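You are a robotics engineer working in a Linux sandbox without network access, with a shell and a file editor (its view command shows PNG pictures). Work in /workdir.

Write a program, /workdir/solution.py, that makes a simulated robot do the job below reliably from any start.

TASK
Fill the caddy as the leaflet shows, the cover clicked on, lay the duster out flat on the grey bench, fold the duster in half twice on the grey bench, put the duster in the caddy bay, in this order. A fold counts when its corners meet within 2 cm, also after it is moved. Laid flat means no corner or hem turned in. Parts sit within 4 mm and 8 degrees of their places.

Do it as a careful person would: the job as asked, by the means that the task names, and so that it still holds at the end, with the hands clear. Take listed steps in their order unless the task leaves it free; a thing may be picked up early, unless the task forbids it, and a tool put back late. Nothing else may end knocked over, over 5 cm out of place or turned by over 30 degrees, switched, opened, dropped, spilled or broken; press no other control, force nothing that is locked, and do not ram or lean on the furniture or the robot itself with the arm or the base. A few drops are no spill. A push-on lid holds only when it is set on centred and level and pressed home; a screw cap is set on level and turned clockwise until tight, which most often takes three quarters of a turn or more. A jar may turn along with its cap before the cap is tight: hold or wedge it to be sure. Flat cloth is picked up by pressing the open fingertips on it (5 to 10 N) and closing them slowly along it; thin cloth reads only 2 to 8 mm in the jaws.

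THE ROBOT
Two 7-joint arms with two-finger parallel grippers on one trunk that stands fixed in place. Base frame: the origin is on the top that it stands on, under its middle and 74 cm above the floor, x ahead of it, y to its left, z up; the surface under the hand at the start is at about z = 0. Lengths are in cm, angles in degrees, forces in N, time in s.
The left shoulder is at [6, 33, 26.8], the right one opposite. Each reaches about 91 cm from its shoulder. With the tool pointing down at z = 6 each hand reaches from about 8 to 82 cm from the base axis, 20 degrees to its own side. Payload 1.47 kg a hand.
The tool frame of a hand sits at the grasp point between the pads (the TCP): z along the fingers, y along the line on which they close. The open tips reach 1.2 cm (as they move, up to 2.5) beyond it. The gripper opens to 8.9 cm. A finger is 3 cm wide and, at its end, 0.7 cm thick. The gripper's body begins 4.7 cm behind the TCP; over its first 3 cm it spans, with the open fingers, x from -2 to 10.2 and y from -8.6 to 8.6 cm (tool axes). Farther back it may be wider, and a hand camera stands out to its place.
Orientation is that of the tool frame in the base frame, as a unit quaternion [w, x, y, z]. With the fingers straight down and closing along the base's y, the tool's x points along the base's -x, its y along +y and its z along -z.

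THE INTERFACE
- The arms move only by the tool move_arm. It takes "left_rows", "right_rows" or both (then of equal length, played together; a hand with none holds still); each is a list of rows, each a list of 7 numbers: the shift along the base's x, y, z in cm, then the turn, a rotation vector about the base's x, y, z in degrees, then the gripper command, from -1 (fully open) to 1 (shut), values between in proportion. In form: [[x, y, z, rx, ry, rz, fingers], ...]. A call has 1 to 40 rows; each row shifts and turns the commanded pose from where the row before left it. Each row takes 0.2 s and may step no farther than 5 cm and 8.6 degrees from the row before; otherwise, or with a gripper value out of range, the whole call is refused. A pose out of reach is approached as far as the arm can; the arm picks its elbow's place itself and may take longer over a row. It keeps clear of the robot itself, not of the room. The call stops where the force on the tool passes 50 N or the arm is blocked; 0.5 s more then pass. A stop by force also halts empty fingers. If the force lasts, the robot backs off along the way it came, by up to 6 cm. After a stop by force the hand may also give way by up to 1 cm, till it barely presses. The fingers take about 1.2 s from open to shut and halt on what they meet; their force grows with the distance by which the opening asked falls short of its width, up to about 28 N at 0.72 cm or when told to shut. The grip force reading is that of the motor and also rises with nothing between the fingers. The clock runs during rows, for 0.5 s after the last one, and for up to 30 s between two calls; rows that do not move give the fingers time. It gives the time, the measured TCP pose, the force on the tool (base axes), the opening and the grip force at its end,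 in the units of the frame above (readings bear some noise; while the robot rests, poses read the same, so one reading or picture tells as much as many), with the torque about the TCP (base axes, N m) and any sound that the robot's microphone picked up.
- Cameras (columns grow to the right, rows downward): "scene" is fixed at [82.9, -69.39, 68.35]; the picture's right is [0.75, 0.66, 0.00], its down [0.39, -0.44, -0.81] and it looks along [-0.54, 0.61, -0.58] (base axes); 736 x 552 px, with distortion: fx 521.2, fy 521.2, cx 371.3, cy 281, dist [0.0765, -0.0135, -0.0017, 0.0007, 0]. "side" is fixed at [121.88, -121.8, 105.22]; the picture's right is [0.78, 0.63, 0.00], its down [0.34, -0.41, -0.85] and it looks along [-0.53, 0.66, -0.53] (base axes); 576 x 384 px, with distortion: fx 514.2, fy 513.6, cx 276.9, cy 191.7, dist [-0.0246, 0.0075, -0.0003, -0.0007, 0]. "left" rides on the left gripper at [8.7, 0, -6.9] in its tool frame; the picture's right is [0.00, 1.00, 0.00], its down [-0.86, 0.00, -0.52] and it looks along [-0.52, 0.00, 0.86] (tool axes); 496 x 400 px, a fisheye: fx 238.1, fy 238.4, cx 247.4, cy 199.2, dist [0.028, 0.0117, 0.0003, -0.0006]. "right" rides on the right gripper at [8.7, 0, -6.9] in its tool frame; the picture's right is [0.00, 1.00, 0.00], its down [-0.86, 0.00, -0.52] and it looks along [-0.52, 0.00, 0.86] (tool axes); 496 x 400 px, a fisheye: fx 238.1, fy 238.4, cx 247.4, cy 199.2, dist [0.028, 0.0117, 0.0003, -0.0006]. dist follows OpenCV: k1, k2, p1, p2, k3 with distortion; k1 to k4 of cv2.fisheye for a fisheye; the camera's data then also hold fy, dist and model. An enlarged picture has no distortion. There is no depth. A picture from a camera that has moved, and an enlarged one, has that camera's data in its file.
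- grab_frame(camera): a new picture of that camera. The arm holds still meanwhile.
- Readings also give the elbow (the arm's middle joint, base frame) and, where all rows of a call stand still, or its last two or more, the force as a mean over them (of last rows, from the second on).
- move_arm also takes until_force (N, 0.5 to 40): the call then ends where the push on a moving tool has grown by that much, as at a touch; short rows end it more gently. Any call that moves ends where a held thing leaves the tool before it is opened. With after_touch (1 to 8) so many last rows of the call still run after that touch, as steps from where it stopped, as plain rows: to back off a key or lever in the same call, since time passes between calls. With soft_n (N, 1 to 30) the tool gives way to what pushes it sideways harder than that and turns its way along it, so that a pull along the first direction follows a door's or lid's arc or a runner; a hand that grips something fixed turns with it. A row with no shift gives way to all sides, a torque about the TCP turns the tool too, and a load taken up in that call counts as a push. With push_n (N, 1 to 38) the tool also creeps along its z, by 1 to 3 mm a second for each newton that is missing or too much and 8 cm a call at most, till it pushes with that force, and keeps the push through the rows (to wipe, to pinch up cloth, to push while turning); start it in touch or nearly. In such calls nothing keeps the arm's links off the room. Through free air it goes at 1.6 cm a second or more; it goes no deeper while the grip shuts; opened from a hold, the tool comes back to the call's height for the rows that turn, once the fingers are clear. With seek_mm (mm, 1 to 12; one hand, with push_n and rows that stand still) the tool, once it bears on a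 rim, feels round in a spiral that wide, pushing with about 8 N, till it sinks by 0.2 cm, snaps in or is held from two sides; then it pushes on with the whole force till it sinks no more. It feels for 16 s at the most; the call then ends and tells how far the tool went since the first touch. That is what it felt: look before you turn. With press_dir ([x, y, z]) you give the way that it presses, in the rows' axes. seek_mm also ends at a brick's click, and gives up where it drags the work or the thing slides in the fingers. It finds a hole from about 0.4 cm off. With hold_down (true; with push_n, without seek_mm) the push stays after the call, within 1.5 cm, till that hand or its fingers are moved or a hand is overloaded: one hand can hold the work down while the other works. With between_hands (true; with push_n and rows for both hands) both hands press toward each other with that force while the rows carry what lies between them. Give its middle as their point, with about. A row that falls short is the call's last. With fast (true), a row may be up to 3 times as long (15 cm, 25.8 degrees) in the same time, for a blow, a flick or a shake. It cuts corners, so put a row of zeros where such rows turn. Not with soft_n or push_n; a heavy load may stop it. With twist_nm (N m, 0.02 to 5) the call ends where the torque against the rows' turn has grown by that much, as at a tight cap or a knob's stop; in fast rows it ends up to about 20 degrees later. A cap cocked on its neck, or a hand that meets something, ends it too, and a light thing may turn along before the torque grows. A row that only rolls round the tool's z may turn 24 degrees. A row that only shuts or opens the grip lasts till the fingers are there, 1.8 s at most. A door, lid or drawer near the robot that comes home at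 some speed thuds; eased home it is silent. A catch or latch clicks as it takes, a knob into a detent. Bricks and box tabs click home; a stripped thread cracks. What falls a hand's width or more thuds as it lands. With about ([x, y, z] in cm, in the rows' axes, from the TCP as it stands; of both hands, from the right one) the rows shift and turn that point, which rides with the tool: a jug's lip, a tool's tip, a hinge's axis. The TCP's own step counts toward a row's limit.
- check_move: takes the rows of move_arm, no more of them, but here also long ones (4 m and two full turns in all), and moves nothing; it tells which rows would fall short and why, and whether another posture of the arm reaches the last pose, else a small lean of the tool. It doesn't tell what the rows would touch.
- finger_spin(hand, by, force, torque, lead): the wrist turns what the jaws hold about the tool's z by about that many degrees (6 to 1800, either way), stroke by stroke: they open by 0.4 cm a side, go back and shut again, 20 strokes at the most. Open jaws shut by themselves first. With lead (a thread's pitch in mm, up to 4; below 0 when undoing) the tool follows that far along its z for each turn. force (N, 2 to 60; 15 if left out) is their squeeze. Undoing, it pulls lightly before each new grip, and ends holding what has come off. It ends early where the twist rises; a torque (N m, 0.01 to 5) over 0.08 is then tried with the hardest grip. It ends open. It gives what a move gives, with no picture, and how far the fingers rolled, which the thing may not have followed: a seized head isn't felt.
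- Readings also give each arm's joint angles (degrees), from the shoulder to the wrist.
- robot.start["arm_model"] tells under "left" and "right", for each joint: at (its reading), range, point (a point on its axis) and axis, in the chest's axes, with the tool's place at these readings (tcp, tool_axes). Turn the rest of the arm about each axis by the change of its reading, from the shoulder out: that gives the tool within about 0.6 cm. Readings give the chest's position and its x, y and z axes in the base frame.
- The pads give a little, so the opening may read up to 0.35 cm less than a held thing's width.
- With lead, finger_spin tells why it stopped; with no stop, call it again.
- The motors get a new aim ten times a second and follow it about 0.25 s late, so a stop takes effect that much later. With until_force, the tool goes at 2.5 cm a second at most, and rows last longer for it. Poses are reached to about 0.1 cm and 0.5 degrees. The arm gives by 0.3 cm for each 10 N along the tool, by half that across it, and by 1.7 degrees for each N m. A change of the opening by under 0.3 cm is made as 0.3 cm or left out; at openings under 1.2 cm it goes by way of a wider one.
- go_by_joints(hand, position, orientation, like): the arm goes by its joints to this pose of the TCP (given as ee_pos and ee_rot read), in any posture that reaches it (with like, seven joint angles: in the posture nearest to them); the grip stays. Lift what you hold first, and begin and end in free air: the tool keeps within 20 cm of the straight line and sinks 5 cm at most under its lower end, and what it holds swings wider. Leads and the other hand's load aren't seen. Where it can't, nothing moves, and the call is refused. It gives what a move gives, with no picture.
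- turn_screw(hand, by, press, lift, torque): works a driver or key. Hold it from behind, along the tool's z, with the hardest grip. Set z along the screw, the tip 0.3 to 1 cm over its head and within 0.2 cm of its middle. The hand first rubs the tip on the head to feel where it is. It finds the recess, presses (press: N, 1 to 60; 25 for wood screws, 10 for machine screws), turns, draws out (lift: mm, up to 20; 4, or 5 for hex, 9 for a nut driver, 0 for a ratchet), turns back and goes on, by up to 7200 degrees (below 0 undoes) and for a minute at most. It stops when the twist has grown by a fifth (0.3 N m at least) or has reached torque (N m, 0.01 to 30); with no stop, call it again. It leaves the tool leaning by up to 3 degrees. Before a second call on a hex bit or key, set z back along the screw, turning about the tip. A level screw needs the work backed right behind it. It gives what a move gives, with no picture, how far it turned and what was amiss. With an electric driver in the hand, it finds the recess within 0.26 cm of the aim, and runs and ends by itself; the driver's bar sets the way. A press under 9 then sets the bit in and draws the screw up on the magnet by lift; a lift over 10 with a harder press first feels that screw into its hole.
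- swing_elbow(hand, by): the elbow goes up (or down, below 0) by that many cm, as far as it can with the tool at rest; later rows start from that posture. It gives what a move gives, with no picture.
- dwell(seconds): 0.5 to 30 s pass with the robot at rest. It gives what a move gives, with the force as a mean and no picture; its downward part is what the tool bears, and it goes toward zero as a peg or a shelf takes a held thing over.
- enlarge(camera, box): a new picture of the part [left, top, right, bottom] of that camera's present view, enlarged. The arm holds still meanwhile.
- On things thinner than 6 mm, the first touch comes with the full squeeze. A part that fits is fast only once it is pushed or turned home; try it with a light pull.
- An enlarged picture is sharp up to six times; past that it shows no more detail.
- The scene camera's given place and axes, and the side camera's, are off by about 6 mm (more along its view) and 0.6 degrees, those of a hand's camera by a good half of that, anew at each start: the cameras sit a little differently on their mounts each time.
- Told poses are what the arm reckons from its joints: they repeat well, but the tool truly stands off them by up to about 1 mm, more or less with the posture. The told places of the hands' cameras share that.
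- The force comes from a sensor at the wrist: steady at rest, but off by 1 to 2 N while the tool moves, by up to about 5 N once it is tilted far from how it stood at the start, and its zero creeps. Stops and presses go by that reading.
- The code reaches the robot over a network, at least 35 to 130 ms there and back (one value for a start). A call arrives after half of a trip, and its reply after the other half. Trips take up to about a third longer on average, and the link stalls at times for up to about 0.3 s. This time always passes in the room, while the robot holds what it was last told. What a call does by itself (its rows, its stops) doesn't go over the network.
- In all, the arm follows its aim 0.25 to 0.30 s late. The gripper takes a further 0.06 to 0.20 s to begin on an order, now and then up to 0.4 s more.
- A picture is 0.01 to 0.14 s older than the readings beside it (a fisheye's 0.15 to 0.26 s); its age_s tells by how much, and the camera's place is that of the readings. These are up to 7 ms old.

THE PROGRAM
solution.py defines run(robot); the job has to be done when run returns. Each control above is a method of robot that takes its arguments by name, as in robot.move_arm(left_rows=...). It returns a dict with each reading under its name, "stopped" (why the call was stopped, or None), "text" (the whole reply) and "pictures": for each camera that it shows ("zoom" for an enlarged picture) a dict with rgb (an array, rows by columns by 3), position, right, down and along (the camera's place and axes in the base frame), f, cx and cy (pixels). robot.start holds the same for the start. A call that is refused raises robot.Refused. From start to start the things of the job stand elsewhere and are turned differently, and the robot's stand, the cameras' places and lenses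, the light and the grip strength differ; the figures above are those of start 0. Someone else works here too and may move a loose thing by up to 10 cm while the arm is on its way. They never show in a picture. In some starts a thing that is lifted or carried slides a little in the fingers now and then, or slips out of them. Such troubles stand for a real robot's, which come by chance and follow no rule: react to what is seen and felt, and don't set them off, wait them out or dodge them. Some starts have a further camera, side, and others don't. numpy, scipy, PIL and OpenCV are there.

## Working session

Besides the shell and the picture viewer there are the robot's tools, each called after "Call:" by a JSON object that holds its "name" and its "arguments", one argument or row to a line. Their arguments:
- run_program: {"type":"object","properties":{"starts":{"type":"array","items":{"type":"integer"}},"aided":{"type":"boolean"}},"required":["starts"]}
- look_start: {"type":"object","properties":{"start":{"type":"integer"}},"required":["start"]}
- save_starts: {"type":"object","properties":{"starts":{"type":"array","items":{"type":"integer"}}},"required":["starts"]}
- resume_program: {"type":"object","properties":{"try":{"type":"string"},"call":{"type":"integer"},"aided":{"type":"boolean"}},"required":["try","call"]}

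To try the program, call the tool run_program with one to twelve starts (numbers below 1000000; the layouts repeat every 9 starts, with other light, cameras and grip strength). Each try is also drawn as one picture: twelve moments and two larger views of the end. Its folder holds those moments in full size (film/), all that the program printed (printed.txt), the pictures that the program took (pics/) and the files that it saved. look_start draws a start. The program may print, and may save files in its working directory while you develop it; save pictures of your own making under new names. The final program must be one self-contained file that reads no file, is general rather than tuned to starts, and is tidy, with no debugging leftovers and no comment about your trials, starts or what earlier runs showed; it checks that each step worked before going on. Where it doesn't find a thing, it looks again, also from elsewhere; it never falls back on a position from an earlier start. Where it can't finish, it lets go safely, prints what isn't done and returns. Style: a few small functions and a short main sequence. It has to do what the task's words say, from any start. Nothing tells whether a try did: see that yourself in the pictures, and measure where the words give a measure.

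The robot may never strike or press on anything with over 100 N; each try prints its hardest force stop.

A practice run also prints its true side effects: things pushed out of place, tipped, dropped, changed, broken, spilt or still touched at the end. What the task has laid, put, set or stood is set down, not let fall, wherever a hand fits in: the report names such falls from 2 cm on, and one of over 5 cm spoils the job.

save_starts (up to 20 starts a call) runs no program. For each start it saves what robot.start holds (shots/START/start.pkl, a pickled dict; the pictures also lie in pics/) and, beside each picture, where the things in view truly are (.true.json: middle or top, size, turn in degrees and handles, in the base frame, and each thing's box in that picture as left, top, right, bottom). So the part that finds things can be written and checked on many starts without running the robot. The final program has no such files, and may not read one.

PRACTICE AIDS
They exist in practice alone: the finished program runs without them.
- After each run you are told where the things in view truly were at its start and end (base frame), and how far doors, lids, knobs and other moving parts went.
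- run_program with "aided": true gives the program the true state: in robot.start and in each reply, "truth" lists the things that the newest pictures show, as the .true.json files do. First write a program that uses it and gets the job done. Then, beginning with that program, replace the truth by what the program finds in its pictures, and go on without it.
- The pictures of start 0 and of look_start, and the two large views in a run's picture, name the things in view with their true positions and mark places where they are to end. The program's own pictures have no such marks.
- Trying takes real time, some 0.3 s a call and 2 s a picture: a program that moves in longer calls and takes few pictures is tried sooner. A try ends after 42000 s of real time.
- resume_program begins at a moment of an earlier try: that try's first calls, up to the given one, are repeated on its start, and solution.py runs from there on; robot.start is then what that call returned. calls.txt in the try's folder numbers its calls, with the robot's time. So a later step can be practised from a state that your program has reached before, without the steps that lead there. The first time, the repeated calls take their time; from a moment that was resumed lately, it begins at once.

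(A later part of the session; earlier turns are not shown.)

Call:
{"name": "run_program", "arguments": {
  "starts": [93,94,95,96,97,98,99,100,101,102,103,104],
  "aided": true
}}

```text
start 93: the program ran to its end; ended at 1579 s after 586 calls; force stops 0; side effects: none; picture: runs/055_start93/film.png
truly, at the start (base frame, cm): pump bottle middle [8.9, -11.6, 6.6], turned 19.0 degrees; slim black marker middle [20.2, -7.6, 6.9], turned 19.0 degrees; slim orange marker middle [15.0, -9.4, 6.9], turned 19.0 degrees; red eraser middle [20.7, -18.1, 2.5], turned 19.0 degrees; pump cover middle [11.2, -21.4, 2.6], turned 19.0 degrees; duster middle [28.4, 10.9, 2.0], its own corners [[37.9, 8.1, 0.3], [30.5, 1.3, 0.4], [17.4, 13.6, 0.3], [36.1, 20.4, 0.6]], 29% lying open; grey bench top [14.6, 18.0, 0.0], turned -135.0 degrees; caddy bay top [61.2, 29.3, 0.6], turned 45.0 degrees; cleaning caddy middle [58.4, 26.5, 2.0], turned 45.0 degrees; small parts board middle [15.2, -14.7, 1.9], turned 19.0 degrees
truly, at the end (base frame, cm): pump bottle middle [46.6, 24.2, 6.3], turned 25.0 degrees; slim black marker middle [48.9, 18.7, 6.2], turned -48.0 degrees; slim orange marker middle [52.0, 21.7, 6.2], turned 20.0 degrees; red eraser middle [55.4, 15.5, 2.2], turned -45.0 degrees; pump cover middle [46.6, 24.2, 10.8], turned 4.0 degrees; duster middle [61.2, 28.6, 2.3], its own corners [[59.8, 21.1, 3.7], [59.9, 21.1, 1.3], [59.9, 19.7, 0.9], [62.4, 20.1, 2.2]], 22% lying open; grey bench top [14.6, 18.0, 0.0], turned -135.0 degrees; caddy bay top [61.3, 29.3, 0.6], turned 45.0 degrees; cleaning caddy middle [58.5, 26.5, 2.0], turned 45.0 degrees
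Setback (folding and stowing the duster): the pinch missed the cloth
Setback (folding and stowing the duster): it slipped out of the fingers
Setback (folding and stowing the duster): no safe way for the arms
Setback (folding and stowing the duster): no safe way for the arms
Setback (folding and stowing the duster): no safe way for the arms
Setback (folding and stowing the duster): no safe way for the arms
Setback (folding and stowing the duster): no safe way for the arms
Setback (folding and stowing the duster): no safe way for the arms
Setback (folding and stowing the duster): no safe way for the arms
Setback (folding and stowing the duster): no safe way for the arms
Setback (folding and stowing the duster): no safe way for the arms
Setback (folding and stowing the duster): no safe way for the arms
Not done: folding and stowing the duster

start 94: the program ran to its end; ended at 918 s after 428 calls; force stops 0; side effects: none; picture: runs/055_start94/film.png
truly, at the start (base frame, cm): pump bottle middle [30.5, -35.4, 6.6], turned 86.0 degrees; slim black marker middle [31.3, -23.5, 6.9], turned 86.0 degrees; slim orange marker middle [30.9, -28.9, 6.9], turned 86.0 degrees; red eraser middle [41.1, -27.1, 2.5], turned 86.0 degrees; pump cover middle [40.4, -37.1, 2.6], turned 86.0 degrees; duster middle [27.4, 2.8, 2.0], its own corners [[36.1, 7.5, 0.3], [35.7, -2.5, 0.4], [17.6, -3.1, 0.3], [26.1, 14.9, 0.6]], 29% lying open; grey bench top [12.6, -2.0, 0.0], turned -90.0 degrees; caddy bay top [37.6, 39.0, 0.6], turned 90.0 degrees; small parts board middle [35.8, -30.8, 1.9], turned 86.0 degrees; cleaning caddy middle [37.6, 35.0, 2.0], turned 90.0 degrees
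truly, at the end (base frame, cm): pump bottle middle [31.1, 25.1, 6.3], turned 98.0 degrees; slim black marker middle [36.6, 22.8, 6.2], turned 62.0 degrees; slim orange marker middle [36.7, 27.1, 6.2], turned 71.0 degrees; red eraser middle [43.5, 25.0, 2.2], turned 179.0 degrees; pump cover middle [31.1, 25.1, 10.8], turned 75.0 degrees; duster middle [36.9, 40.2, 2.2], its own corners [[30.0, 46.7, 2.8], [29.7, 47.0, 2.2], [30.3, 47.3, 1.4], [31.6, 46.7, 0.9]], 25% lying open; grey bench top [12.6, -2.0, 0.0], turned -90.0 degrees; caddy bay top [38.0, 39.1, 0.6], turned 89.0 degrees; cleaning caddy middle [38.0, 35.1, 2.0], turned 89.0 degrees; board eraser middle [68.0, 64.6, 25.9], turned 0.0 degrees
Setback (placing the eraser): the eraser has moved

start 95: the program ran to its end; ended at 928 s after 444 calls; force stops 0; side effects: none; picture: runs/055_start95/film.png
truly, at the start (base frame, cm): pump bottle middle [32.1, -33.4, 6.6], turned 84.0 degrees; slim black marker middle [33.4, -21.5, 6.9], turned 84.0 degrees; slim orange marker middle [32.8, -26.9, 6.9], turned 84.0 degrees; red eraser middle [43.0, -25.5, 2.5], turned 84.0 degrees; pump cover middle [41.9, -35.4, 2.6], turned 84.0 degrees; duster middle [27.4, 2.8, 2.0], its own corners [[36.1, 7.5, 0.3], [35.7, -2.5, 0.4], [17.6, -3.1, 0.3], [26.1, 14.9, 0.6]], 29% lying open; grey bench top [12.6, -2.0, 0.0], turned -90.0 degrees; caddy bay top [37.6, 39.0, 0.6], turned 90.0 degrees; small parts board middle [37.6, -29.0, 1.9], turned 84.0 degrees; cleaning caddy middle [37.6, 35.0, 2.0], turned 90.0 degrees
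truly, at the end (base frame, cm): pump bottle middle [31.2, 25.0, 6.3], turned 128.0 degrees; slim black marker middle [36.8, 22.8, 6.2], turned 79.0 degrees; slim orange marker middle [36.8, 27.0, 6.2], turned 93.0 degrees; red eraser middle [43.6, 25.0, 2.2], turned 0.0 degrees; pump cover middle [31.2, 25.0, 10.8], turned 71.0 degrees; duster middle [38.2, 40.2, 2.3], its own corners [[32.2, 45.9, 1.7], [33.0, 45.6, 1.5], [33.9, 47.0, 1.7], [31.4, 46.7, 1.1]], 25% lying open; grey bench top [12.6, -2.0, 0.0], turned -90.0 degrees; caddy bay top [38.0, 39.0, 0.6], turned 90.0 degrees; cleaning caddy middle [38.0, 35.0, 2.0], turned 90.0 degrees; board eraser middle [68.0, 64.6, 25.9], turned 0.0 degrees
Setback (placing the cover): the cover has moved

start 96: the program ran to its end; ended at 1487 s after 526 calls; force stops 0; side effects: none; picture: runs/055_start96/film.png
truly, at the start (base frame, cm): pump bottle middle [31.4, -32.9, 6.6], turned 83.0 degrees; slim black marker middle [32.9, -21.0, 6.9], turned 83.0 degrees; slim orange marker middle [32.2, -26.5, 6.9], turned 83.0 degrees; red eraser middle [42.5, -25.3, 2.5], turned 83.0 degrees; pump cover middle [41.2, -35.2, 2.6], turned 83.0 degrees; duster middle [27.4, 2.8, 2.0], its own corners [[36.1, 7.5, 0.3], [35.7, -2.5, 0.4], [17.6, -3.1, 0.3], [26.1, 14.9, 0.6]], 29% lying open; grey bench top [12.6, -2.0, 0.0], turned -90.0 degrees; caddy bay top [37.6, 39.0, 0.6], turned 90.0 degrees; small parts board middle [37.0, -28.6, 1.9], turned 83.0 degrees; cleaning caddy middle [37.6, 35.0, 2.0], turned 90.0 degrees
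truly, at the end (base frame, cm): pump bottle middle [30.5, 24.7, 6.3], turned 113.0 degrees; slim black marker middle [36.0, 22.4, 6.2], turned 101.0 degrees; slim orange marker middle [36.1, 26.6, 6.2], turned 77.0 degrees; red eraser middle [42.9, 24.6, 2.2], turned -1.0 degrees; pump cover middle [30.5, 24.7, 10.8], turned 88.0 degrees; duster middle [38.1, 39.0, 2.5], its own corners [[35.3, 45.5, 1.3], [35.9, 46.7, 1.3], [36.3, 46.7, 0.9], [32.4, 45.1, 1.4]], 21% lying open; grey bench top [12.6, -2.0, 0.0], turned -90.0 degrees; caddy bay top [37.5, 38.6, 0.6], turned 89.0 degrees; cleaning caddy middle [37.4, 34.6, 2.0], turned 89.0 degrees
Setback (placing the bottle): it slipped out of the fingers
Setback (folding and stowing the duster): no safe way for the arms
Setback (folding and stowing the duster): no safe way for the arms
Setback (folding and stowing the duster): no safe way for the arms
Setback (folding and stowing the duster): no safe way for the arms
Setback (folding and stowing the duster): no safe way for the arms
Setback (folding and stowing the duster): no safe way for the arms
Setback (folding and stowing the duster): no safe way for the arms
Setback (folding and stowing the duster): no safe way for the arms
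Setback (folding and stowing the duster): no safe way for the arms
Setback (folding and stowing the duster): no safe way for the arms
Setback (folding and stowing the duster): no safe way for the arms
Setback (folding and stowing the duster): no safe way for the arms
Setback (folding and stowing the duster): no safe way for the arms
Setback (folding and stowing the duster): no safe way for the arms
Not done: folding and stowing the duster

start 97: the program ran to its end; ended at 975 s after 448 calls; force stops 0; side effects: none; picture: runs/055_start97/film.png
truly, at the start (base frame, cm): pump bottle middle [32.2, -34.4, 6.6], turned 109.0 degrees; slim black marker middle [28.4, -23.0, 6.9], turned 109.0 degrees; slim orange marker middle [30.2, -28.2, 6.9], turned 109.0 degrees; red eraser middle [38.8, -22.7, 2.5], turned 109.0 degrees; pump cover middle [42.0, -32.2, 2.6], turned 109.0 degrees; duster middle [27.4, 2.8, 2.0], its own corners [[36.1, 7.5, 0.3], [35.7, -2.5, 0.4], [17.6, -3.1, 0.3], [26.1, 14.9, 0.6]], 29% lying open; grey bench top [12.6, -2.0, 0.0], turned -90.0 degrees; caddy bay top [37.6, 39.0, 0.6], turned 90.0 degrees; small parts board middle [35.4, -28.1, 1.9], turned 109.0 degrees; cleaning caddy middle [37.6, 35.0, 2.0], turned 90.0 degrees
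truly, at the end (base frame, cm): pump bottle middle [30.8, 25.1, 6.3], turned 114.0 degrees; slim black marker middle [36.4, 22.8, 6.2], turned 123.0 degrees; slim orange marker middle [36.4, 27.1, 6.2], turned 110.0 degrees; red eraser middle [43.1, 25.2, 2.2], turned 0.0 degrees; pump cover middle [30.8, 25.1, 10.8], turned 106.0 degrees; duster middle [36.3, 40.0, 1.9], its own corners [[29.5, 47.6, 1.4], [29.7, 46.8, 0.9], [29.9, 46.8, 3.0], [29.3, 47.3, 2.4]], 26% lying open; grey bench top [12.6, -2.0, 0.0], turned -90.0 degrees; caddy bay top [37.6, 39.1, 0.6], turned 90.0 degrees; board eraser middle [68.0, 64.6, 25.9], turned 0.0 degrees; cleaning caddy middle [37.6, 35.1, 2.0], turned 90.0 degrees

start 98: the program ran to its end; ended at 1647 s after 747 calls; force stops 0; side effects: none; picture: runs/055_start98/film.png
truly, at the start (base frame, cm): pump bottle middle [30.0, -21.3, 6.6], turned 84.0 degrees; slim black marker middle [31.3, -9.4, 6.9], turned 84.0 degrees; slim orange marker middle [30.7, -14.8, 6.9], turned 84.0 degrees; red eraser middle [40.9, -13.5, 2.5], turned 84.0 degrees; pump cover middle [39.8, -23.4, 2.6], turned 84.0 degrees; duster middle [27.4, 12.8, 2.0], its own corners [[36.1, 17.5, 0.3], [35.7, 7.5, 0.4], [17.7, 6.9, 0.3], [26.1, 24.9, 0.6]], 29% lying open; grey bench top [12.6, 8.0, 0.0], turned -90.0 degrees; caddy bay top [37.6, 49.0, 0.6], turned 90.0 degrees; small parts board middle [35.5, -16.9, 1.9], turned 84.0 degrees; cleaning caddy middle [37.6, 45.0, 2.0], turned 90.0 degrees
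truly, at the end (base frame, cm): pump bottle middle [30.9, 35.3, 6.3], turned 13.0 degrees; slim black marker middle [31.3, -9.4, 6.9], turned 84.0 degrees; slim orange marker middle [30.7, -14.8, 6.9], turned 84.0 degrees; red eraser middle [40.9, -13.5, 2.5], turned 84.0 degrees; pump cover middle [42.8, -24.4, 2.4], turned 16.0 degrees; duster middle [27.4, 12.7, 2.0], its own corners [[37.8, 16.7, 0.3], [35.7, 7.4, 0.4], [17.7, 6.9, 0.3], [26.1, 24.9, 0.6]], 29% lying open; grey bench top [12.6, 8.0, 0.0], turned -90.0 degrees; caddy bay top [37.7, 49.3, 0.6], turned 90.0 degrees; cleaning caddy middle [37.7, 45.3, 2.0], turned 90.0 degrees
Setback (placing the bottle): it slipped out of the fingers
Setback (placing the cover): the cover has moved
Setback (placing the cover): it slipped out of the fingers
Setback (placing the cover): the cover is not in the fingers
Setback (placing the cover): no safe way to take the cover
Setback (placing the cover): the cover is not to be found
Setback (placing the cover): the cover is not to be found
Setback (placing the cover): the cover is not in the fingers
Setback (placing the cover): the cover is not in the fingers
Not done: placing the cover

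start 99: the program ran to its end; ended at 1480 s after 541 calls; force stops 0; side effects: none; picture: runs/055_start99/film.png
truly, at the start (base frame, cm): pump bottle middle [33.5, -36.5, 6.6], turned 111.0 degrees; slim black marker middle [29.2, -25.3, 6.9], turned 111.0 degrees; slim orange marker middle [31.2, -30.4, 6.9], turned 111.0 degrees; red eraser middle [39.7, -24.6, 2.5], turned 111.0 degrees; pump cover middle [43.2, -33.9, 2.6], turned 111.0 degrees; duster middle [27.4, 2.8, 2.0], its own corners [[36.1, 7.5, 0.3], [35.7, -2.5, 0.4], [17.6, -3.1, 0.3], [26.1, 14.9, 0.6]], 29% lying open; grey bench top [12.6, -2.0, 0.0], turned -90.0 degrees; caddy bay top [37.6, 39.0, 0.6], turned 90.0 degrees; small parts board middle [36.4, -30.1, 1.9], turned 111.0 degrees; cleaning caddy middle [37.6, 35.0, 2.0], turned 90.0 degrees
truly, at the end (base frame, cm): pump bottle middle [30.8, 25.0, 6.3], turned 102.0 degrees; slim black marker middle [36.4, 22.7, 6.2], turned 108.0 degrees; slim orange marker middle [36.4, 27.0, 6.2], turned 108.0 degrees; red eraser middle [43.2, 25.1, 2.2], turned 180.0 degrees; pump cover middle [30.8, 25.0, 10.8], turned 110.0 degrees; duster middle [38.5, 39.3, 2.5], its own corners [[33.8, 46.1, 1.0], [38.1, 45.2, 0.9], [33.6, 45.6, 2.1], [34.2, 46.1, 2.2]], 22% lying open; grey bench top [12.6, -2.0, 0.0], turned -90.0 degrees; caddy bay top [37.6, 39.0, 0.6], turned 90.0 degrees; board eraser middle [68.0, 64.6, 25.9], turned 0.0 degrees; cleaning caddy middle [37.6, 35.0, 2.0], turned 90.0 degrees
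Setback (placing the eraser): it slipped out of the fingers
Setback (folding and stowing the duster): no safe way for the arms
Setback (folding and stowing the duster): no safe way for the arms
Setback (folding and stowing the duster): no safe way for the arms
Setback (folding and stowing the duster): no safe way for the arms
Setback (folding and stowing the duster): no safe way for the arms
Setback (folding and stowing the duster): no safe way for the arms
Setback (folding and stowing the duster): no safe way for the arms
Setback (folding and stowing the duster): no safe way for the arms
Setback (folding and stowing the duster): no safe way for the arms
Setback (folding and stowing the duster): no safe way for the arms
Setback (folding and stowing the duster): no safe way for the arms
Setback (folding and stowing the duster): no safe way for the arms
Setback (folding and stowing the duster): no safe way for the arms
Setback (folding and stowing the duster): no safe way for the arms
Not done: folding and stowing the duster

start 100: the program ran to its end; ended at 875 s after 414 calls; force stops 0; side effects: none; picture: runs/055_start100/film.png
truly, at the start (base frame, cm): pump bottle middle [30.6, -30.1, 6.6], turned 98.0 degrees; slim black marker middle [28.9, -18.2, 6.9], turned 98.0 degrees; slim orange marker middle [29.7, -23.7, 6.9], turned 98.0 degrees; red eraser middle [39.3, -19.8, 2.5], turned 98.0 degrees; pump cover middle [40.6, -29.8, 2.6], turned 98.0 degrees; duster middle [27.4, 2.8, 2.0], its own corners [[36.1, 7.5, 0.3], [35.7, -2.5, 0.4], [17.6, -3.1, 0.3], [26.1, 14.9, 0.6]], 29% lying open; grey bench top [12.6, -2.0, 0.0], turned -90.0 degrees; caddy bay top [37.6, 39.0, 0.6], turned 90.0 degrees; small parts board middle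 [34.8, -24.5, 1.9], turned 98.0 degrees; cleaning caddy middle [37.6, 35.0, 2.0], turned 90.0 degrees
truly, at the end (base frame, cm): pump bottle middle [30.7, 25.1, 6.3], turned 131.0 degrees; slim black marker middle [36.2, 22.8, 6.2], turned 108.0 degrees; slim orange marker middle [36.2, 27.1, 6.2], turned 115.0 degrees; red eraser middle [43.0, 25.2, 2.2], turned 0.0 degrees; pump cover middle [30.7, 25.1, 10.8], turned 93.0 degrees; duster middle [35.9, 39.6, 1.9], its own corners [[29.5, 46.7, 2.8], [29.2, 47.0, 2.2], [29.8, 47.5, 1.5], [28.9, 46.8, 1.2]], 25% lying open; grey bench top [12.6, -2.0, 0.0], turned -90.0 degrees; caddy bay top [37.5, 39.1, 0.6], turned 90.0 degrees; cleaning caddy middle [37.5, 35.1, 2.0], turned 90.0 degrees; board eraser middle [68.0, 64.6, 25.9], turned 0.0 degrees

start 101: the program ran to its end; ended at 1574 s after 516 calls; force stops 0; side effects: none; picture: runs/055_start101/film.png
truly, at the start (base frame, cm): pump bottle middle [6.8, -17.0, 6.6], turned 52.0 degrees; slim black marker middle [14.2, -7.5, 6.9], turned 52.0 degrees; slim orange marker middle [10.8, -11.9, 6.9], turned 52.0 degrees; red eraser middle [20.2, -16.1, 2.5], turned 52.0 degrees; pump cover middle [14.0, -23.9, 2.6], turned 52.0 degrees; duster middle [28.4, 10.9, 2.0], its own corners [[37.9, 8.1, 0.3], [30.5, 1.3, 0.4], [17.4, 13.6, 0.3], [36.1, 20.4, 0.6]], 29% lying open; grey bench top [14.6, 18.0, 0.0], turned -135.0 degrees; caddy bay top [61.2, 29.3, 0.6], turned 45.0 degrees; cleaning caddy middle [58.4, 26.5, 2.0], turned 45.0 degrees; small parts board middle [13.8, -16.1, 1.9], turned 52.0 degrees
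truly, at the end (base frame, cm): pump bottle middle [46.4, 23.6, 6.3], turned 69.0 degrees; slim black marker middle [48.8, 18.0, 6.2], turned 81.0 degrees; slim orange marker middle [51.8, 21.0, 6.2], turned 67.0 degrees; red eraser middle [55.3, 14.9, 2.2], turned -45.0 degrees; pump cover middle [46.4, 23.6, 10.8], turned -15.0 degrees; duster middle [60.9, 28.6, 2.6], its own corners [[59.4, 20.8, 1.7], [58.4, 21.3, 1.5], [58.4, 21.6, 0.9], [61.2, 19.8, 3.6]], 22% lying open; grey bench top [14.6, 18.0, 0.0], turned -135.0 degrees; caddy bay top [61.1, 28.7, 0.6], turned 45.0 degrees; cleaning caddy middle [58.3, 25.9, 2.0], turned 45.0 degrees
Setback (placing the cover): the cover has moved
Setback (placing the cover): no safe way to take the cover
Setback (placing the cover): the cover has moved
Setback (placing the cover): no safe way to take the cover
Setback (placing the cover): no safe way to take the cover
Setback (placing the cover): no safe way to take the cover
Setback (folding and stowing the duster): no safe way for the arms
Setback (folding and stowing the duster): no safe way for the arms
Setback (folding and stowing the duster): no safe way for the arms
Setback (folding and stowing the duster): no safe way for the arms
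Setback (folding and stowing the duster): no safe way for the arms
Setback (folding and stowing the duster): no safe way for the arms
Setback (folding and stowing the duster): no safe way for the arms
Setback (folding and stowing the duster): no safe way for the arms
Setback (folding and stowing the duster): no safe way for the arms
Setback (folding and stowing the duster): no safe way for the arms
Setback (folding and stowing the duster): no safe way for the arms
Setback (folding and stowing the duster): no safe way for the arms
Setback (folding and stowing the duster): no safe way for the arms
Setback (folding and stowing the duster): no safe way for the arms
Setback (folding and stowing the duster): no safe way for the arms
Not done: folding and stowing the duster

start 102: the program ran to its end; ended at 2242 s after 874 calls; force stops 0; side effects: none; picture: runs/055_start102/film.png
truly, at the start (base frame, cm): pump bottle middle [8.9, -11.6, 6.6], turned 19.0 degrees; slim black marker middle [20.2, -7.6, 6.9], turned 19.0 degrees; slim orange marker middle [15.0, -9.4, 6.9], turned 19.0 degrees; red eraser middle [20.7, -18.1, 2.5], turned 19.0 degrees; pump cover middle [11.2, -21.4, 2.6], turned 19.0 degrees; duster middle [28.4, 10.9, 2.0], its own corners [[37.9, 8.1, 0.3], [30.5, 1.3, 0.4], [17.4, 13.6, 0.3], [36.1, 20.4, 0.6]], 29% lying open; grey bench top [14.6, 18.0, 0.0], turned -135.0 degrees; caddy bay top [61.2, 29.3, 0.6], turned 45.0 degrees; cleaning caddy middle [58.4, 26.5, 2.0], turned 45.0 degrees; small parts board middle [15.2, -14.7, 1.9], turned 19.0 degrees
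truly, at the end (base frame, cm): pump bottle middle [46.1, 23.9, 6.3], turned 4.0 degrees; slim black marker middle [48.4, 18.2, 6.2], turned -45.0 degrees; slim orange marker middle [51.5, 21.2, 6.2], turned 12.0 degrees; red eraser middle [54.9, 15.0, 2.2], turned -46.0 degrees; pump cover middle [46.1, 23.9, 10.8], turned 23.0 degrees; duster middle [33.9, 7.6, 0.6], its own corners [[28.7, -7.6, 0.3], [27.9, -7.6, 1.2], [49.0, 12.5, 1.5], [49.9, 12.7, 0.3]], 52% lying open; grey bench top [14.6, 18.0, 0.0], turned -135.0 degrees; caddy bay top [60.9, 28.7, 0.6], turned 44.0 degrees; cleaning caddy middle [58.1, 26.0, 2.0], turned 44.0 degrees
Setback (folding and stowing the duster): no safe way for the arms
Setback (folding and stowing the duster): no safe way for the arms
Setback (folding and stowing the duster): no safe way for the arms
Setback (folding and stowing the duster): no safe way for the arms
Not done: folding and stowing the duster

start 103: the program ran to its end; ended at 847 s after 410 calls; force stops 0; side effects: none; picture: runs/055_start103/film.png
truly, at the start (base frame, cm): pump bottle middle [30.5, -35.4, 6.6], turned 86.0 degrees; slim black marker middle [31.3, -23.5, 6.9], turned 86.0 degrees; slim orange marker middle [30.9, -28.9, 6.9], turned 86.0 degrees; red eraser middle [41.1, -27.1, 2.5], turned 86.0 degrees; pump cover middle [40.4, -37.1, 2.6], turned 86.0 degrees; duster middle [27.4, 2.8, 2.0], its own corners [[36.1, 7.5, 0.3], [35.7, -2.5, 0.4], [17.6, -3.1, 0.3], [26.1, 14.9, 0.6]], 29% lying open; grey bench top [12.6, -2.0, 0.0], turned -90.0 degrees; caddy bay top [37.6, 39.0, 0.6], turned 90.0 degrees; small parts board middle [35.8, -30.8, 1.9], turned 86.0 degrees; cleaning caddy middle [37.6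, 35.0, 2.0], turned 90.0 degrees
truly, at the end (base frame, cm): pump bottle middle [31.3, 25.1, 6.3], turned 82.0 degrees; slim black marker middle [36.9, 22.8, 6.2], turned 101.0 degrees; slim orange marker middle [37.0, 27.1, 6.2], turned 89.0 degrees; red eraser middle [43.8, 25.0, 2.2], turned -1.0 degrees; pump cover middle [31.3, 25.1, 10.8], turned 90.0 degrees; duster middle [38.1, 39.1, 1.9], its own corners [[30.7, 45.7, 2.5], [31.0, 46.6, 1.5], [32.6, 46.2, 1.3], [31.5, 45.0, 0.9]], 27% lying open; grey bench top [12.6, -2.0, 0.0], turned -90.0 degrees; caddy bay top [38.4, 39.1, 0.6], turned 89.0 degrees; cleaning caddy middle [38.3, 35.1, 2.0], turned 89.0 degrees; board eraser middle [68.0, 64.6, 25.9], turned 0.0 degrees

start 104: the program ran to its end; ended at 880 s after 410 calls; force stops 0; side effects: none; picture: runs/055_start104/film.png
truly, at the start (base frame, cm): pump bottle middle [32.1, -33.4, 6.6], turned 84.0 degrees; slim black marker middle [33.4, -21.5, 6.9], turned 84.0 degrees; slim orange marker middle [32.8, -26.9, 6.9], turned 84.0 degrees; red eraser middle [43.0, -25.5, 2.5], turned 84.0 degrees; pump cover middle [41.9, -35.4, 2.6], turned 84.0 degrees; duster middle [27.4, 2.8, 2.0], its own corners [[36.1, 7.5, 0.3], [35.7, -2.5, 0.4], [17.6, -3.1, 0.3], [26.1, 14.9, 0.6]], 29% lying open; grey bench top [12.6, -2.0, 0.0], turned -90.0 degrees; caddy bay top [37.6, 39.0, 0.6], turned 90.0 degrees; small parts board middle [37.6, -29.0, 1.9], turned 84.0 degrees; cleaning caddy middle [37.6, 35.0, 2.0], turned 90.0 degrees
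truly, at the end (base frame, cm): pump bottle middle [30.9, 24.6, 6.3], turned 96.0 degrees; slim black marker middle [36.4, 22.3, 6.2], turned 88.0 degrees; slim orange marker middle [36.5, 26.5, 6.2], turned 72.0 degrees; red eraser middle [43.2, 24.6, 2.2], turned 0.0 degrees; pump cover middle [30.9, 24.6, 10.8], turned 67.0 degrees; duster middle [37.0, 39.6, 2.0], its own corners [[28.9, 45.4, 2.9], [30.1, 46.7, 2.0], [30.5, 46.9, 1.5], [31.0, 46.4, 0.9]], 26% lying open; grey bench top [12.6, -2.0, 0.0], turned -90.0 degrees; caddy bay top [37.7, 38.6, 0.6], turned 90.0 degrees; cleaning caddy middle [37.7, 34.6, 2.0], turned 90.0 degrees; board eraser middle [68.0, 64.6, 25.9], turned 0.0 degrees
```

```bash
cd /workdir; python3 dev/ev4.py '055_*'; for d in $(ls -d runs/055_* | sort -V); do echo -n "${d##*t}: "; grep -E "SEE|BOX|CREASE|DID|PRINT" $d/log.txt | awk '/SEE/{printf "o%s ",$5} /BOX/{printf "s%s ",$NF} /CREASE/{printf "c%s ",$NF} /DID/{printf "%s| ",toupper(substr($NF,1,2))} /PRINT.*duster/{printf "! "}' | cut -c1-260; echo; done
```

```text
055_start100 F1 L 1.1 1.9 R -0.7 1.1 top 2.8
   F2 -0.6, 1.1,0.9| -0.0, 0.6,1.3| -0.6, 0.5,2.1| max 1.2 ['right'] [0.84] tilt 0
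   CA -0.8, 0.9,1.5| -0.1, 0.3,2.0| -0.7, 0.1,2.7| max 1.2 ['left'] [2.16] lead u1 v0 tilt 0 top 4.7
   CA -0.8, 0.8,1.5| -0.3, 0.2,2.2| -0.6,-0.0,2.8| max 1.1 ['left'] [2.08] lead u1 v-0 tilt 0 top 4.6
055_start101 F1 L -0.1 1.5 R -0.5 0.4 top 2.9
   F2 -0.6, 0.5,1.0| -0.1, 0.0,1.5| -0.1,-0.1,2.3| max 0.8 ['left'] [1.18] tilt 0
   CA  0.2, 0.2,1.5|  1.3,-0.1,1.7|  3.2,-0.7,3.6| max 3.3 ['left'] [2.43] lead u1 v-0 tilt 0 top 6.3
055_start102 F1 L -0.1 1.5 R -1.0 0.3 top 2.8
   F2 -0.9, 0.2,0.9| -0.0,-0.1,1.6| -1.0,-7.8,4.6| max 8.0 ['left'] [0.99] tilt 0
055_start102 F1 L -0.5 0.8 R -0.6 0.6 top 1.8
055_start103 F1 L 0.5 1.8 R -1.0 1.3 top 2.5
   F2 -0.9, 1.4,0.7| -0.5, 2.2,1.0| -0.6, 1.4,2.0| max 2.2 ['right'] [1.03] tilt 0
   CA -1.0, 1.3,1.3|  0.1, 1.7,1.5|  0.1, 0.9,2.4| max 1.7 ['left'] [1.99] lead u1 v0 tilt 0 top 4.4
   CA -1.0, 1.3,1.3|  0.7, 1.5,1.5|  0.9, 0.6,2.5| max 2.0 ['left'] [2.04] lead u1 v-0 tilt 0 top 4.1
055_start104 F1 L 0.2 1.8 R 1.2 0.1 top 2.5
   F2  1.2, 0.1,0.8|  0.7, 0.4,1.4|  1.5,-0.9,2.0| max 1.7 ['right'] [0.84] tilt 0
   CA  0.6, 0.6,1.5|  0.7, 0.4,2.1|  1.1,-1.0,2.8| max 1.6 ['left'] [2.04] lead u1 v-0 tilt 0 top 4.7
   CA  0.6, 0.4,1.5|  0.9, 0.2,2.0|  1.9,-1.3,2.9| max 2.3 ['left'] [2.0] lead u1 v-0 tilt 0 top 4.3
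055_start93 F1 L -3.3 0.4 R -2.6 -0.3 top 3.0
   F2 -2.7,-0.4,0.8| -3.4,-0.5,3.0| -0.2,-1.3,3.5| max 3.4 ['left'] [0.92] tilt -12
   CA -1.9,-0.5,1.3| -2.8,-0.3,3.3| -0.0,-1.6,2.6| max 3.1 ['left'] [2.27] lead u1 v-0 tilt 0 top 4.5
   CA -1.1,-0.8,1.3| -1.2,-0.8,3.7|  1.2,-2.2,2.2| max 2.8 ['left'] [2.16] lead u1 v-0 tilt 0 top 5.3
055_start94 F1 L 0.9 1.2 R 0.7 0.4 top 2.4
   F2  0.6, 0.4,0.9|  0.6, 0.3,1.4| -0.1, 0.1,2.3| max 0.8 ['right'] [0.96] tilt 0
   CA  0.7, 0.6,1.5|  1.1, 0.1,2.2|  0.6,-0.1,2.8| max 1.1 ['left'] [2.05] lead u1 v-0 tilt 0 top 4.7
   CA  1.4, 0.5,1.4|  1.9, 0.1,2.2|  1.6,-0.2,2.8| max 1.9 ['left'] [2.21] lead u1 v-0 tilt 0 top 4.0
055_start95 F1 L -0.3 2.7 R -2.8 1.1 top 2.3
   F2 -2.7, 1.0,0.9| -1.4, 0.1,1.0| -0.3, 0.2,1.6| max 2.9 ['right'] [0.76] tilt 0
   CA -2.4, 0.0,1.4| -1.5,-1.3,1.4| -0.7,-0.8,1.6| max 2.4 ['left'] [2.12] lead u1 v0 tilt 0 top 4.2
   CA -2.5, 0.1,1.7| -1.5,-1.2,1.5| -0.7,-0.9,1.7| max 2.5 ['left'] [2.08] lead u1 v0 tilt 0 top 5.3
055_start96 F1 L -0.0 1.5 R -0.5 0.5 top 2.7
   F2 -0.5, 0.4,1.3| -0.4,-0.5,1.8| -0.1,-0.6,2.4| max 1.1 ['right'] [1.01] tilt 0
   CA -0.6, 0.4,1.7| -0.2,-0.9,2.2|  0.7,-1.1,3.0| max 2.0 ['left'] [2.04] lead u1 v-0 tilt 0 top 4.3
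   CA  0.4,-0.1,1.3|  0.8,-1.3,1.3|  3.7,-2.1,1.4| max 4.2 ['left'] [2.16] lead u1 v-0 tilt 0 top 5.9
055_start97 F1 L 1.4 1.9 R 0.6 0.4 top 2.5
   F2  0.5, 0.5,0.8|  0.6, 0.4,1.4| -0.3, 0.2,2.2| max 0.9 ['right'] [0.84] tilt 0
   CA  0.0, 0.8,1.6| -0.1, 0.5,2.4| -0.9, 0.1,2.8| max 1.1 ['left'] [1.96] lead u1 v-0 tilt 0 top 4.6
   CA  0.3, 0.8,1.4|  0.4, 0.5,2.4| -0.2, 0.0,3.0| max 0.9 ['left'] [1.99] lead u1 v-0 tilt 0 top 4.7
055_start99 F1 L -0.8 1.4 R -0.6 0.3 top 2.7
   F2 -0.6, 0.3,1.0| -1.1, 0.6,1.5| -0.1, 0.1,2.1| max 1.3 ['right'] [0.83] tilt 0
   CA  4.3, 0.9,1.0|  3.9, 0.9,2.2|  4.5, 0.4,2.1| max 4.5 ['left'] [2.08] lead u1 v-0 tilt 0 top 5.8
93: o0.29 s12.2 SP| o0.63 s9.2 ! o0.60 s6.0 ! o0.62 s5.6 SP| o0.66 s5.3 SP| o0.99 s1.1 SP| o1.00 s0.6 FO| o0.50 s0.8 FO| o0.26 s0.7 c0.015 SH| o0.24 s1.2 c0.018 s1.2 SH| o0.22 s0.9 c0.021 ! o0.22 s0.8 ! o0.22 s0.9 ! o0.22 s0.9 ! o0.22 s0.8 ! o0.22 s0.9 ! o0.22 s0.

94: o0.29 s12.1 SP| o0.88 s4.1 SP| o1.00 s0.4 FO| o0.51 s0.8 FO| o0.27 s0.9 c0.015 SH| o0.25 s0.5 c0.020 s0.5 SH| o0.25 s0.6 c0.014 

95: o0.29 s11.1 SP| o0.77 s2.4 SP| o1.00 s0.5 FO| o0.54 s1.0 FO| o0.28 s1.1 c0.016 SH| o0.27 s0.4 c0.030 s0.4 SH| o0.25 s0.7 c0.053 

96: o0.29 s12.2 SP| o0.82 s3.8 SP| o1.00 s0.4 FO| o0.52 s0.5 FO| o0.27 s0.6 c0.014 SH| o0.25 s0.7 c0.013 s0.7 SH| o0.21 s1.4 c0.015 ! o0.21 s1.4 ! o0.21 s1.0 ! o0.21 s1.0 ! o0.21 s1.2 ! o0.21 s1.1 ! o0.21 s1.1 ! o0.21 s1.2 ! o0.21 s1.5 ! o0.21 s1.0 ! o0.21 s1.2 ! 

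97: o0.29 s12.2 SP| o0.75 s2.7 SP| o0.86 s2.0 SP| o1.00 s0.4 FO| o0.50 s0.9 FO| o0.26 s0.4 c0.021 SH| o0.25 s0.4 c0.027 s0.4 SH| o0.26 s0.5 c0.024 

98: 
99: o0.29 s11.5 SP| o0.76 s2.8 SP| o0.84 s1.2 SP| o1.00 s0.4 FO| o0.52 s0.6 FO| o0.27 s1.0 c0.021 SH| o0.22 s1.6 c0.024 ! o0.22 s1.4 ! o0.22 s1.8 ! o0.22 s1.1 ! o0.22 s1.3 ! o0.22 s1.5 ! o0.22 s1.1 ! o0.22 s1.1 ! o0.22 s1.1 ! o0.22 s1.1 ! o0.22 s1.5 ! o0.22 s1.6 !

100: o0.29 s11.6 SP| o0.82 s7.1 SP| o1.00 s0.4 FO| o0.52 s0.9 FO| o0.27 s0.7 c0.014 SH| o0.26 s0.6 c0.015 s0.6 SH| o0.25 s0.8 c0.015 

101: o0.29 s11.9 SP| o0.59 s5.6 SP| o1.00 s0.6 FO| o0.52 s0.6 FO| o0.27 s0.8 c0.016 SH| o0.22 s1.2 c0.023 ! o0.22 s0.8 ! o0.22 s0.8 ! o0.22 s0.7 ! o0.22 s0.8 ! o0.22 s0.9 ! o0.22 s0.7 ! o0.22 s0.8 ! o0.22 s0.8 ! o0.22 s0.7 ! o0.22 s1.0 ! o0.22 s0.8 ! o0.22 s0.8 ! o

102: o0.29 s11.8 SP| o0.67 s5.7 SP| o0.50 s4.2 SP| o0.60 s7.0 SP| o1.00 s0.3 FO| o0.53 s0.6 FO| o0.27 s0.5 c0.202 ! o0.27 s0.5 c0.244 ! o0.27 s0.5 c0.281 SP| o0.25 s0.9 SP| o0.30 s1.0 SP| o0.27 s1.2 SP| o0.32 s4.9 SP| o0.30 s2.8 SP| o0.42 s10.4 SP| o0.54 s11.7 SP| 

103: o0.29 s11.8 SP| o0.86 s2.2 SP| o1.00 s0.4 FO| o0.53 s0.9 FO| o0.28 s0.9 c0.011 SH| o0.27 s0.5 c0.022 s0.5 SH| o0.27 s0.5 c0.027 

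104: o0.29 s12.0 SP| o0.82 s2.0 SP| o1.00 s0.4 FO| o0.49 s0.9 FO| o0.27 s0.5 c0.015 SH| o0.26 s0.4 c0.029 s0.4 SH| o0.26 s0.6 c0.030 
```

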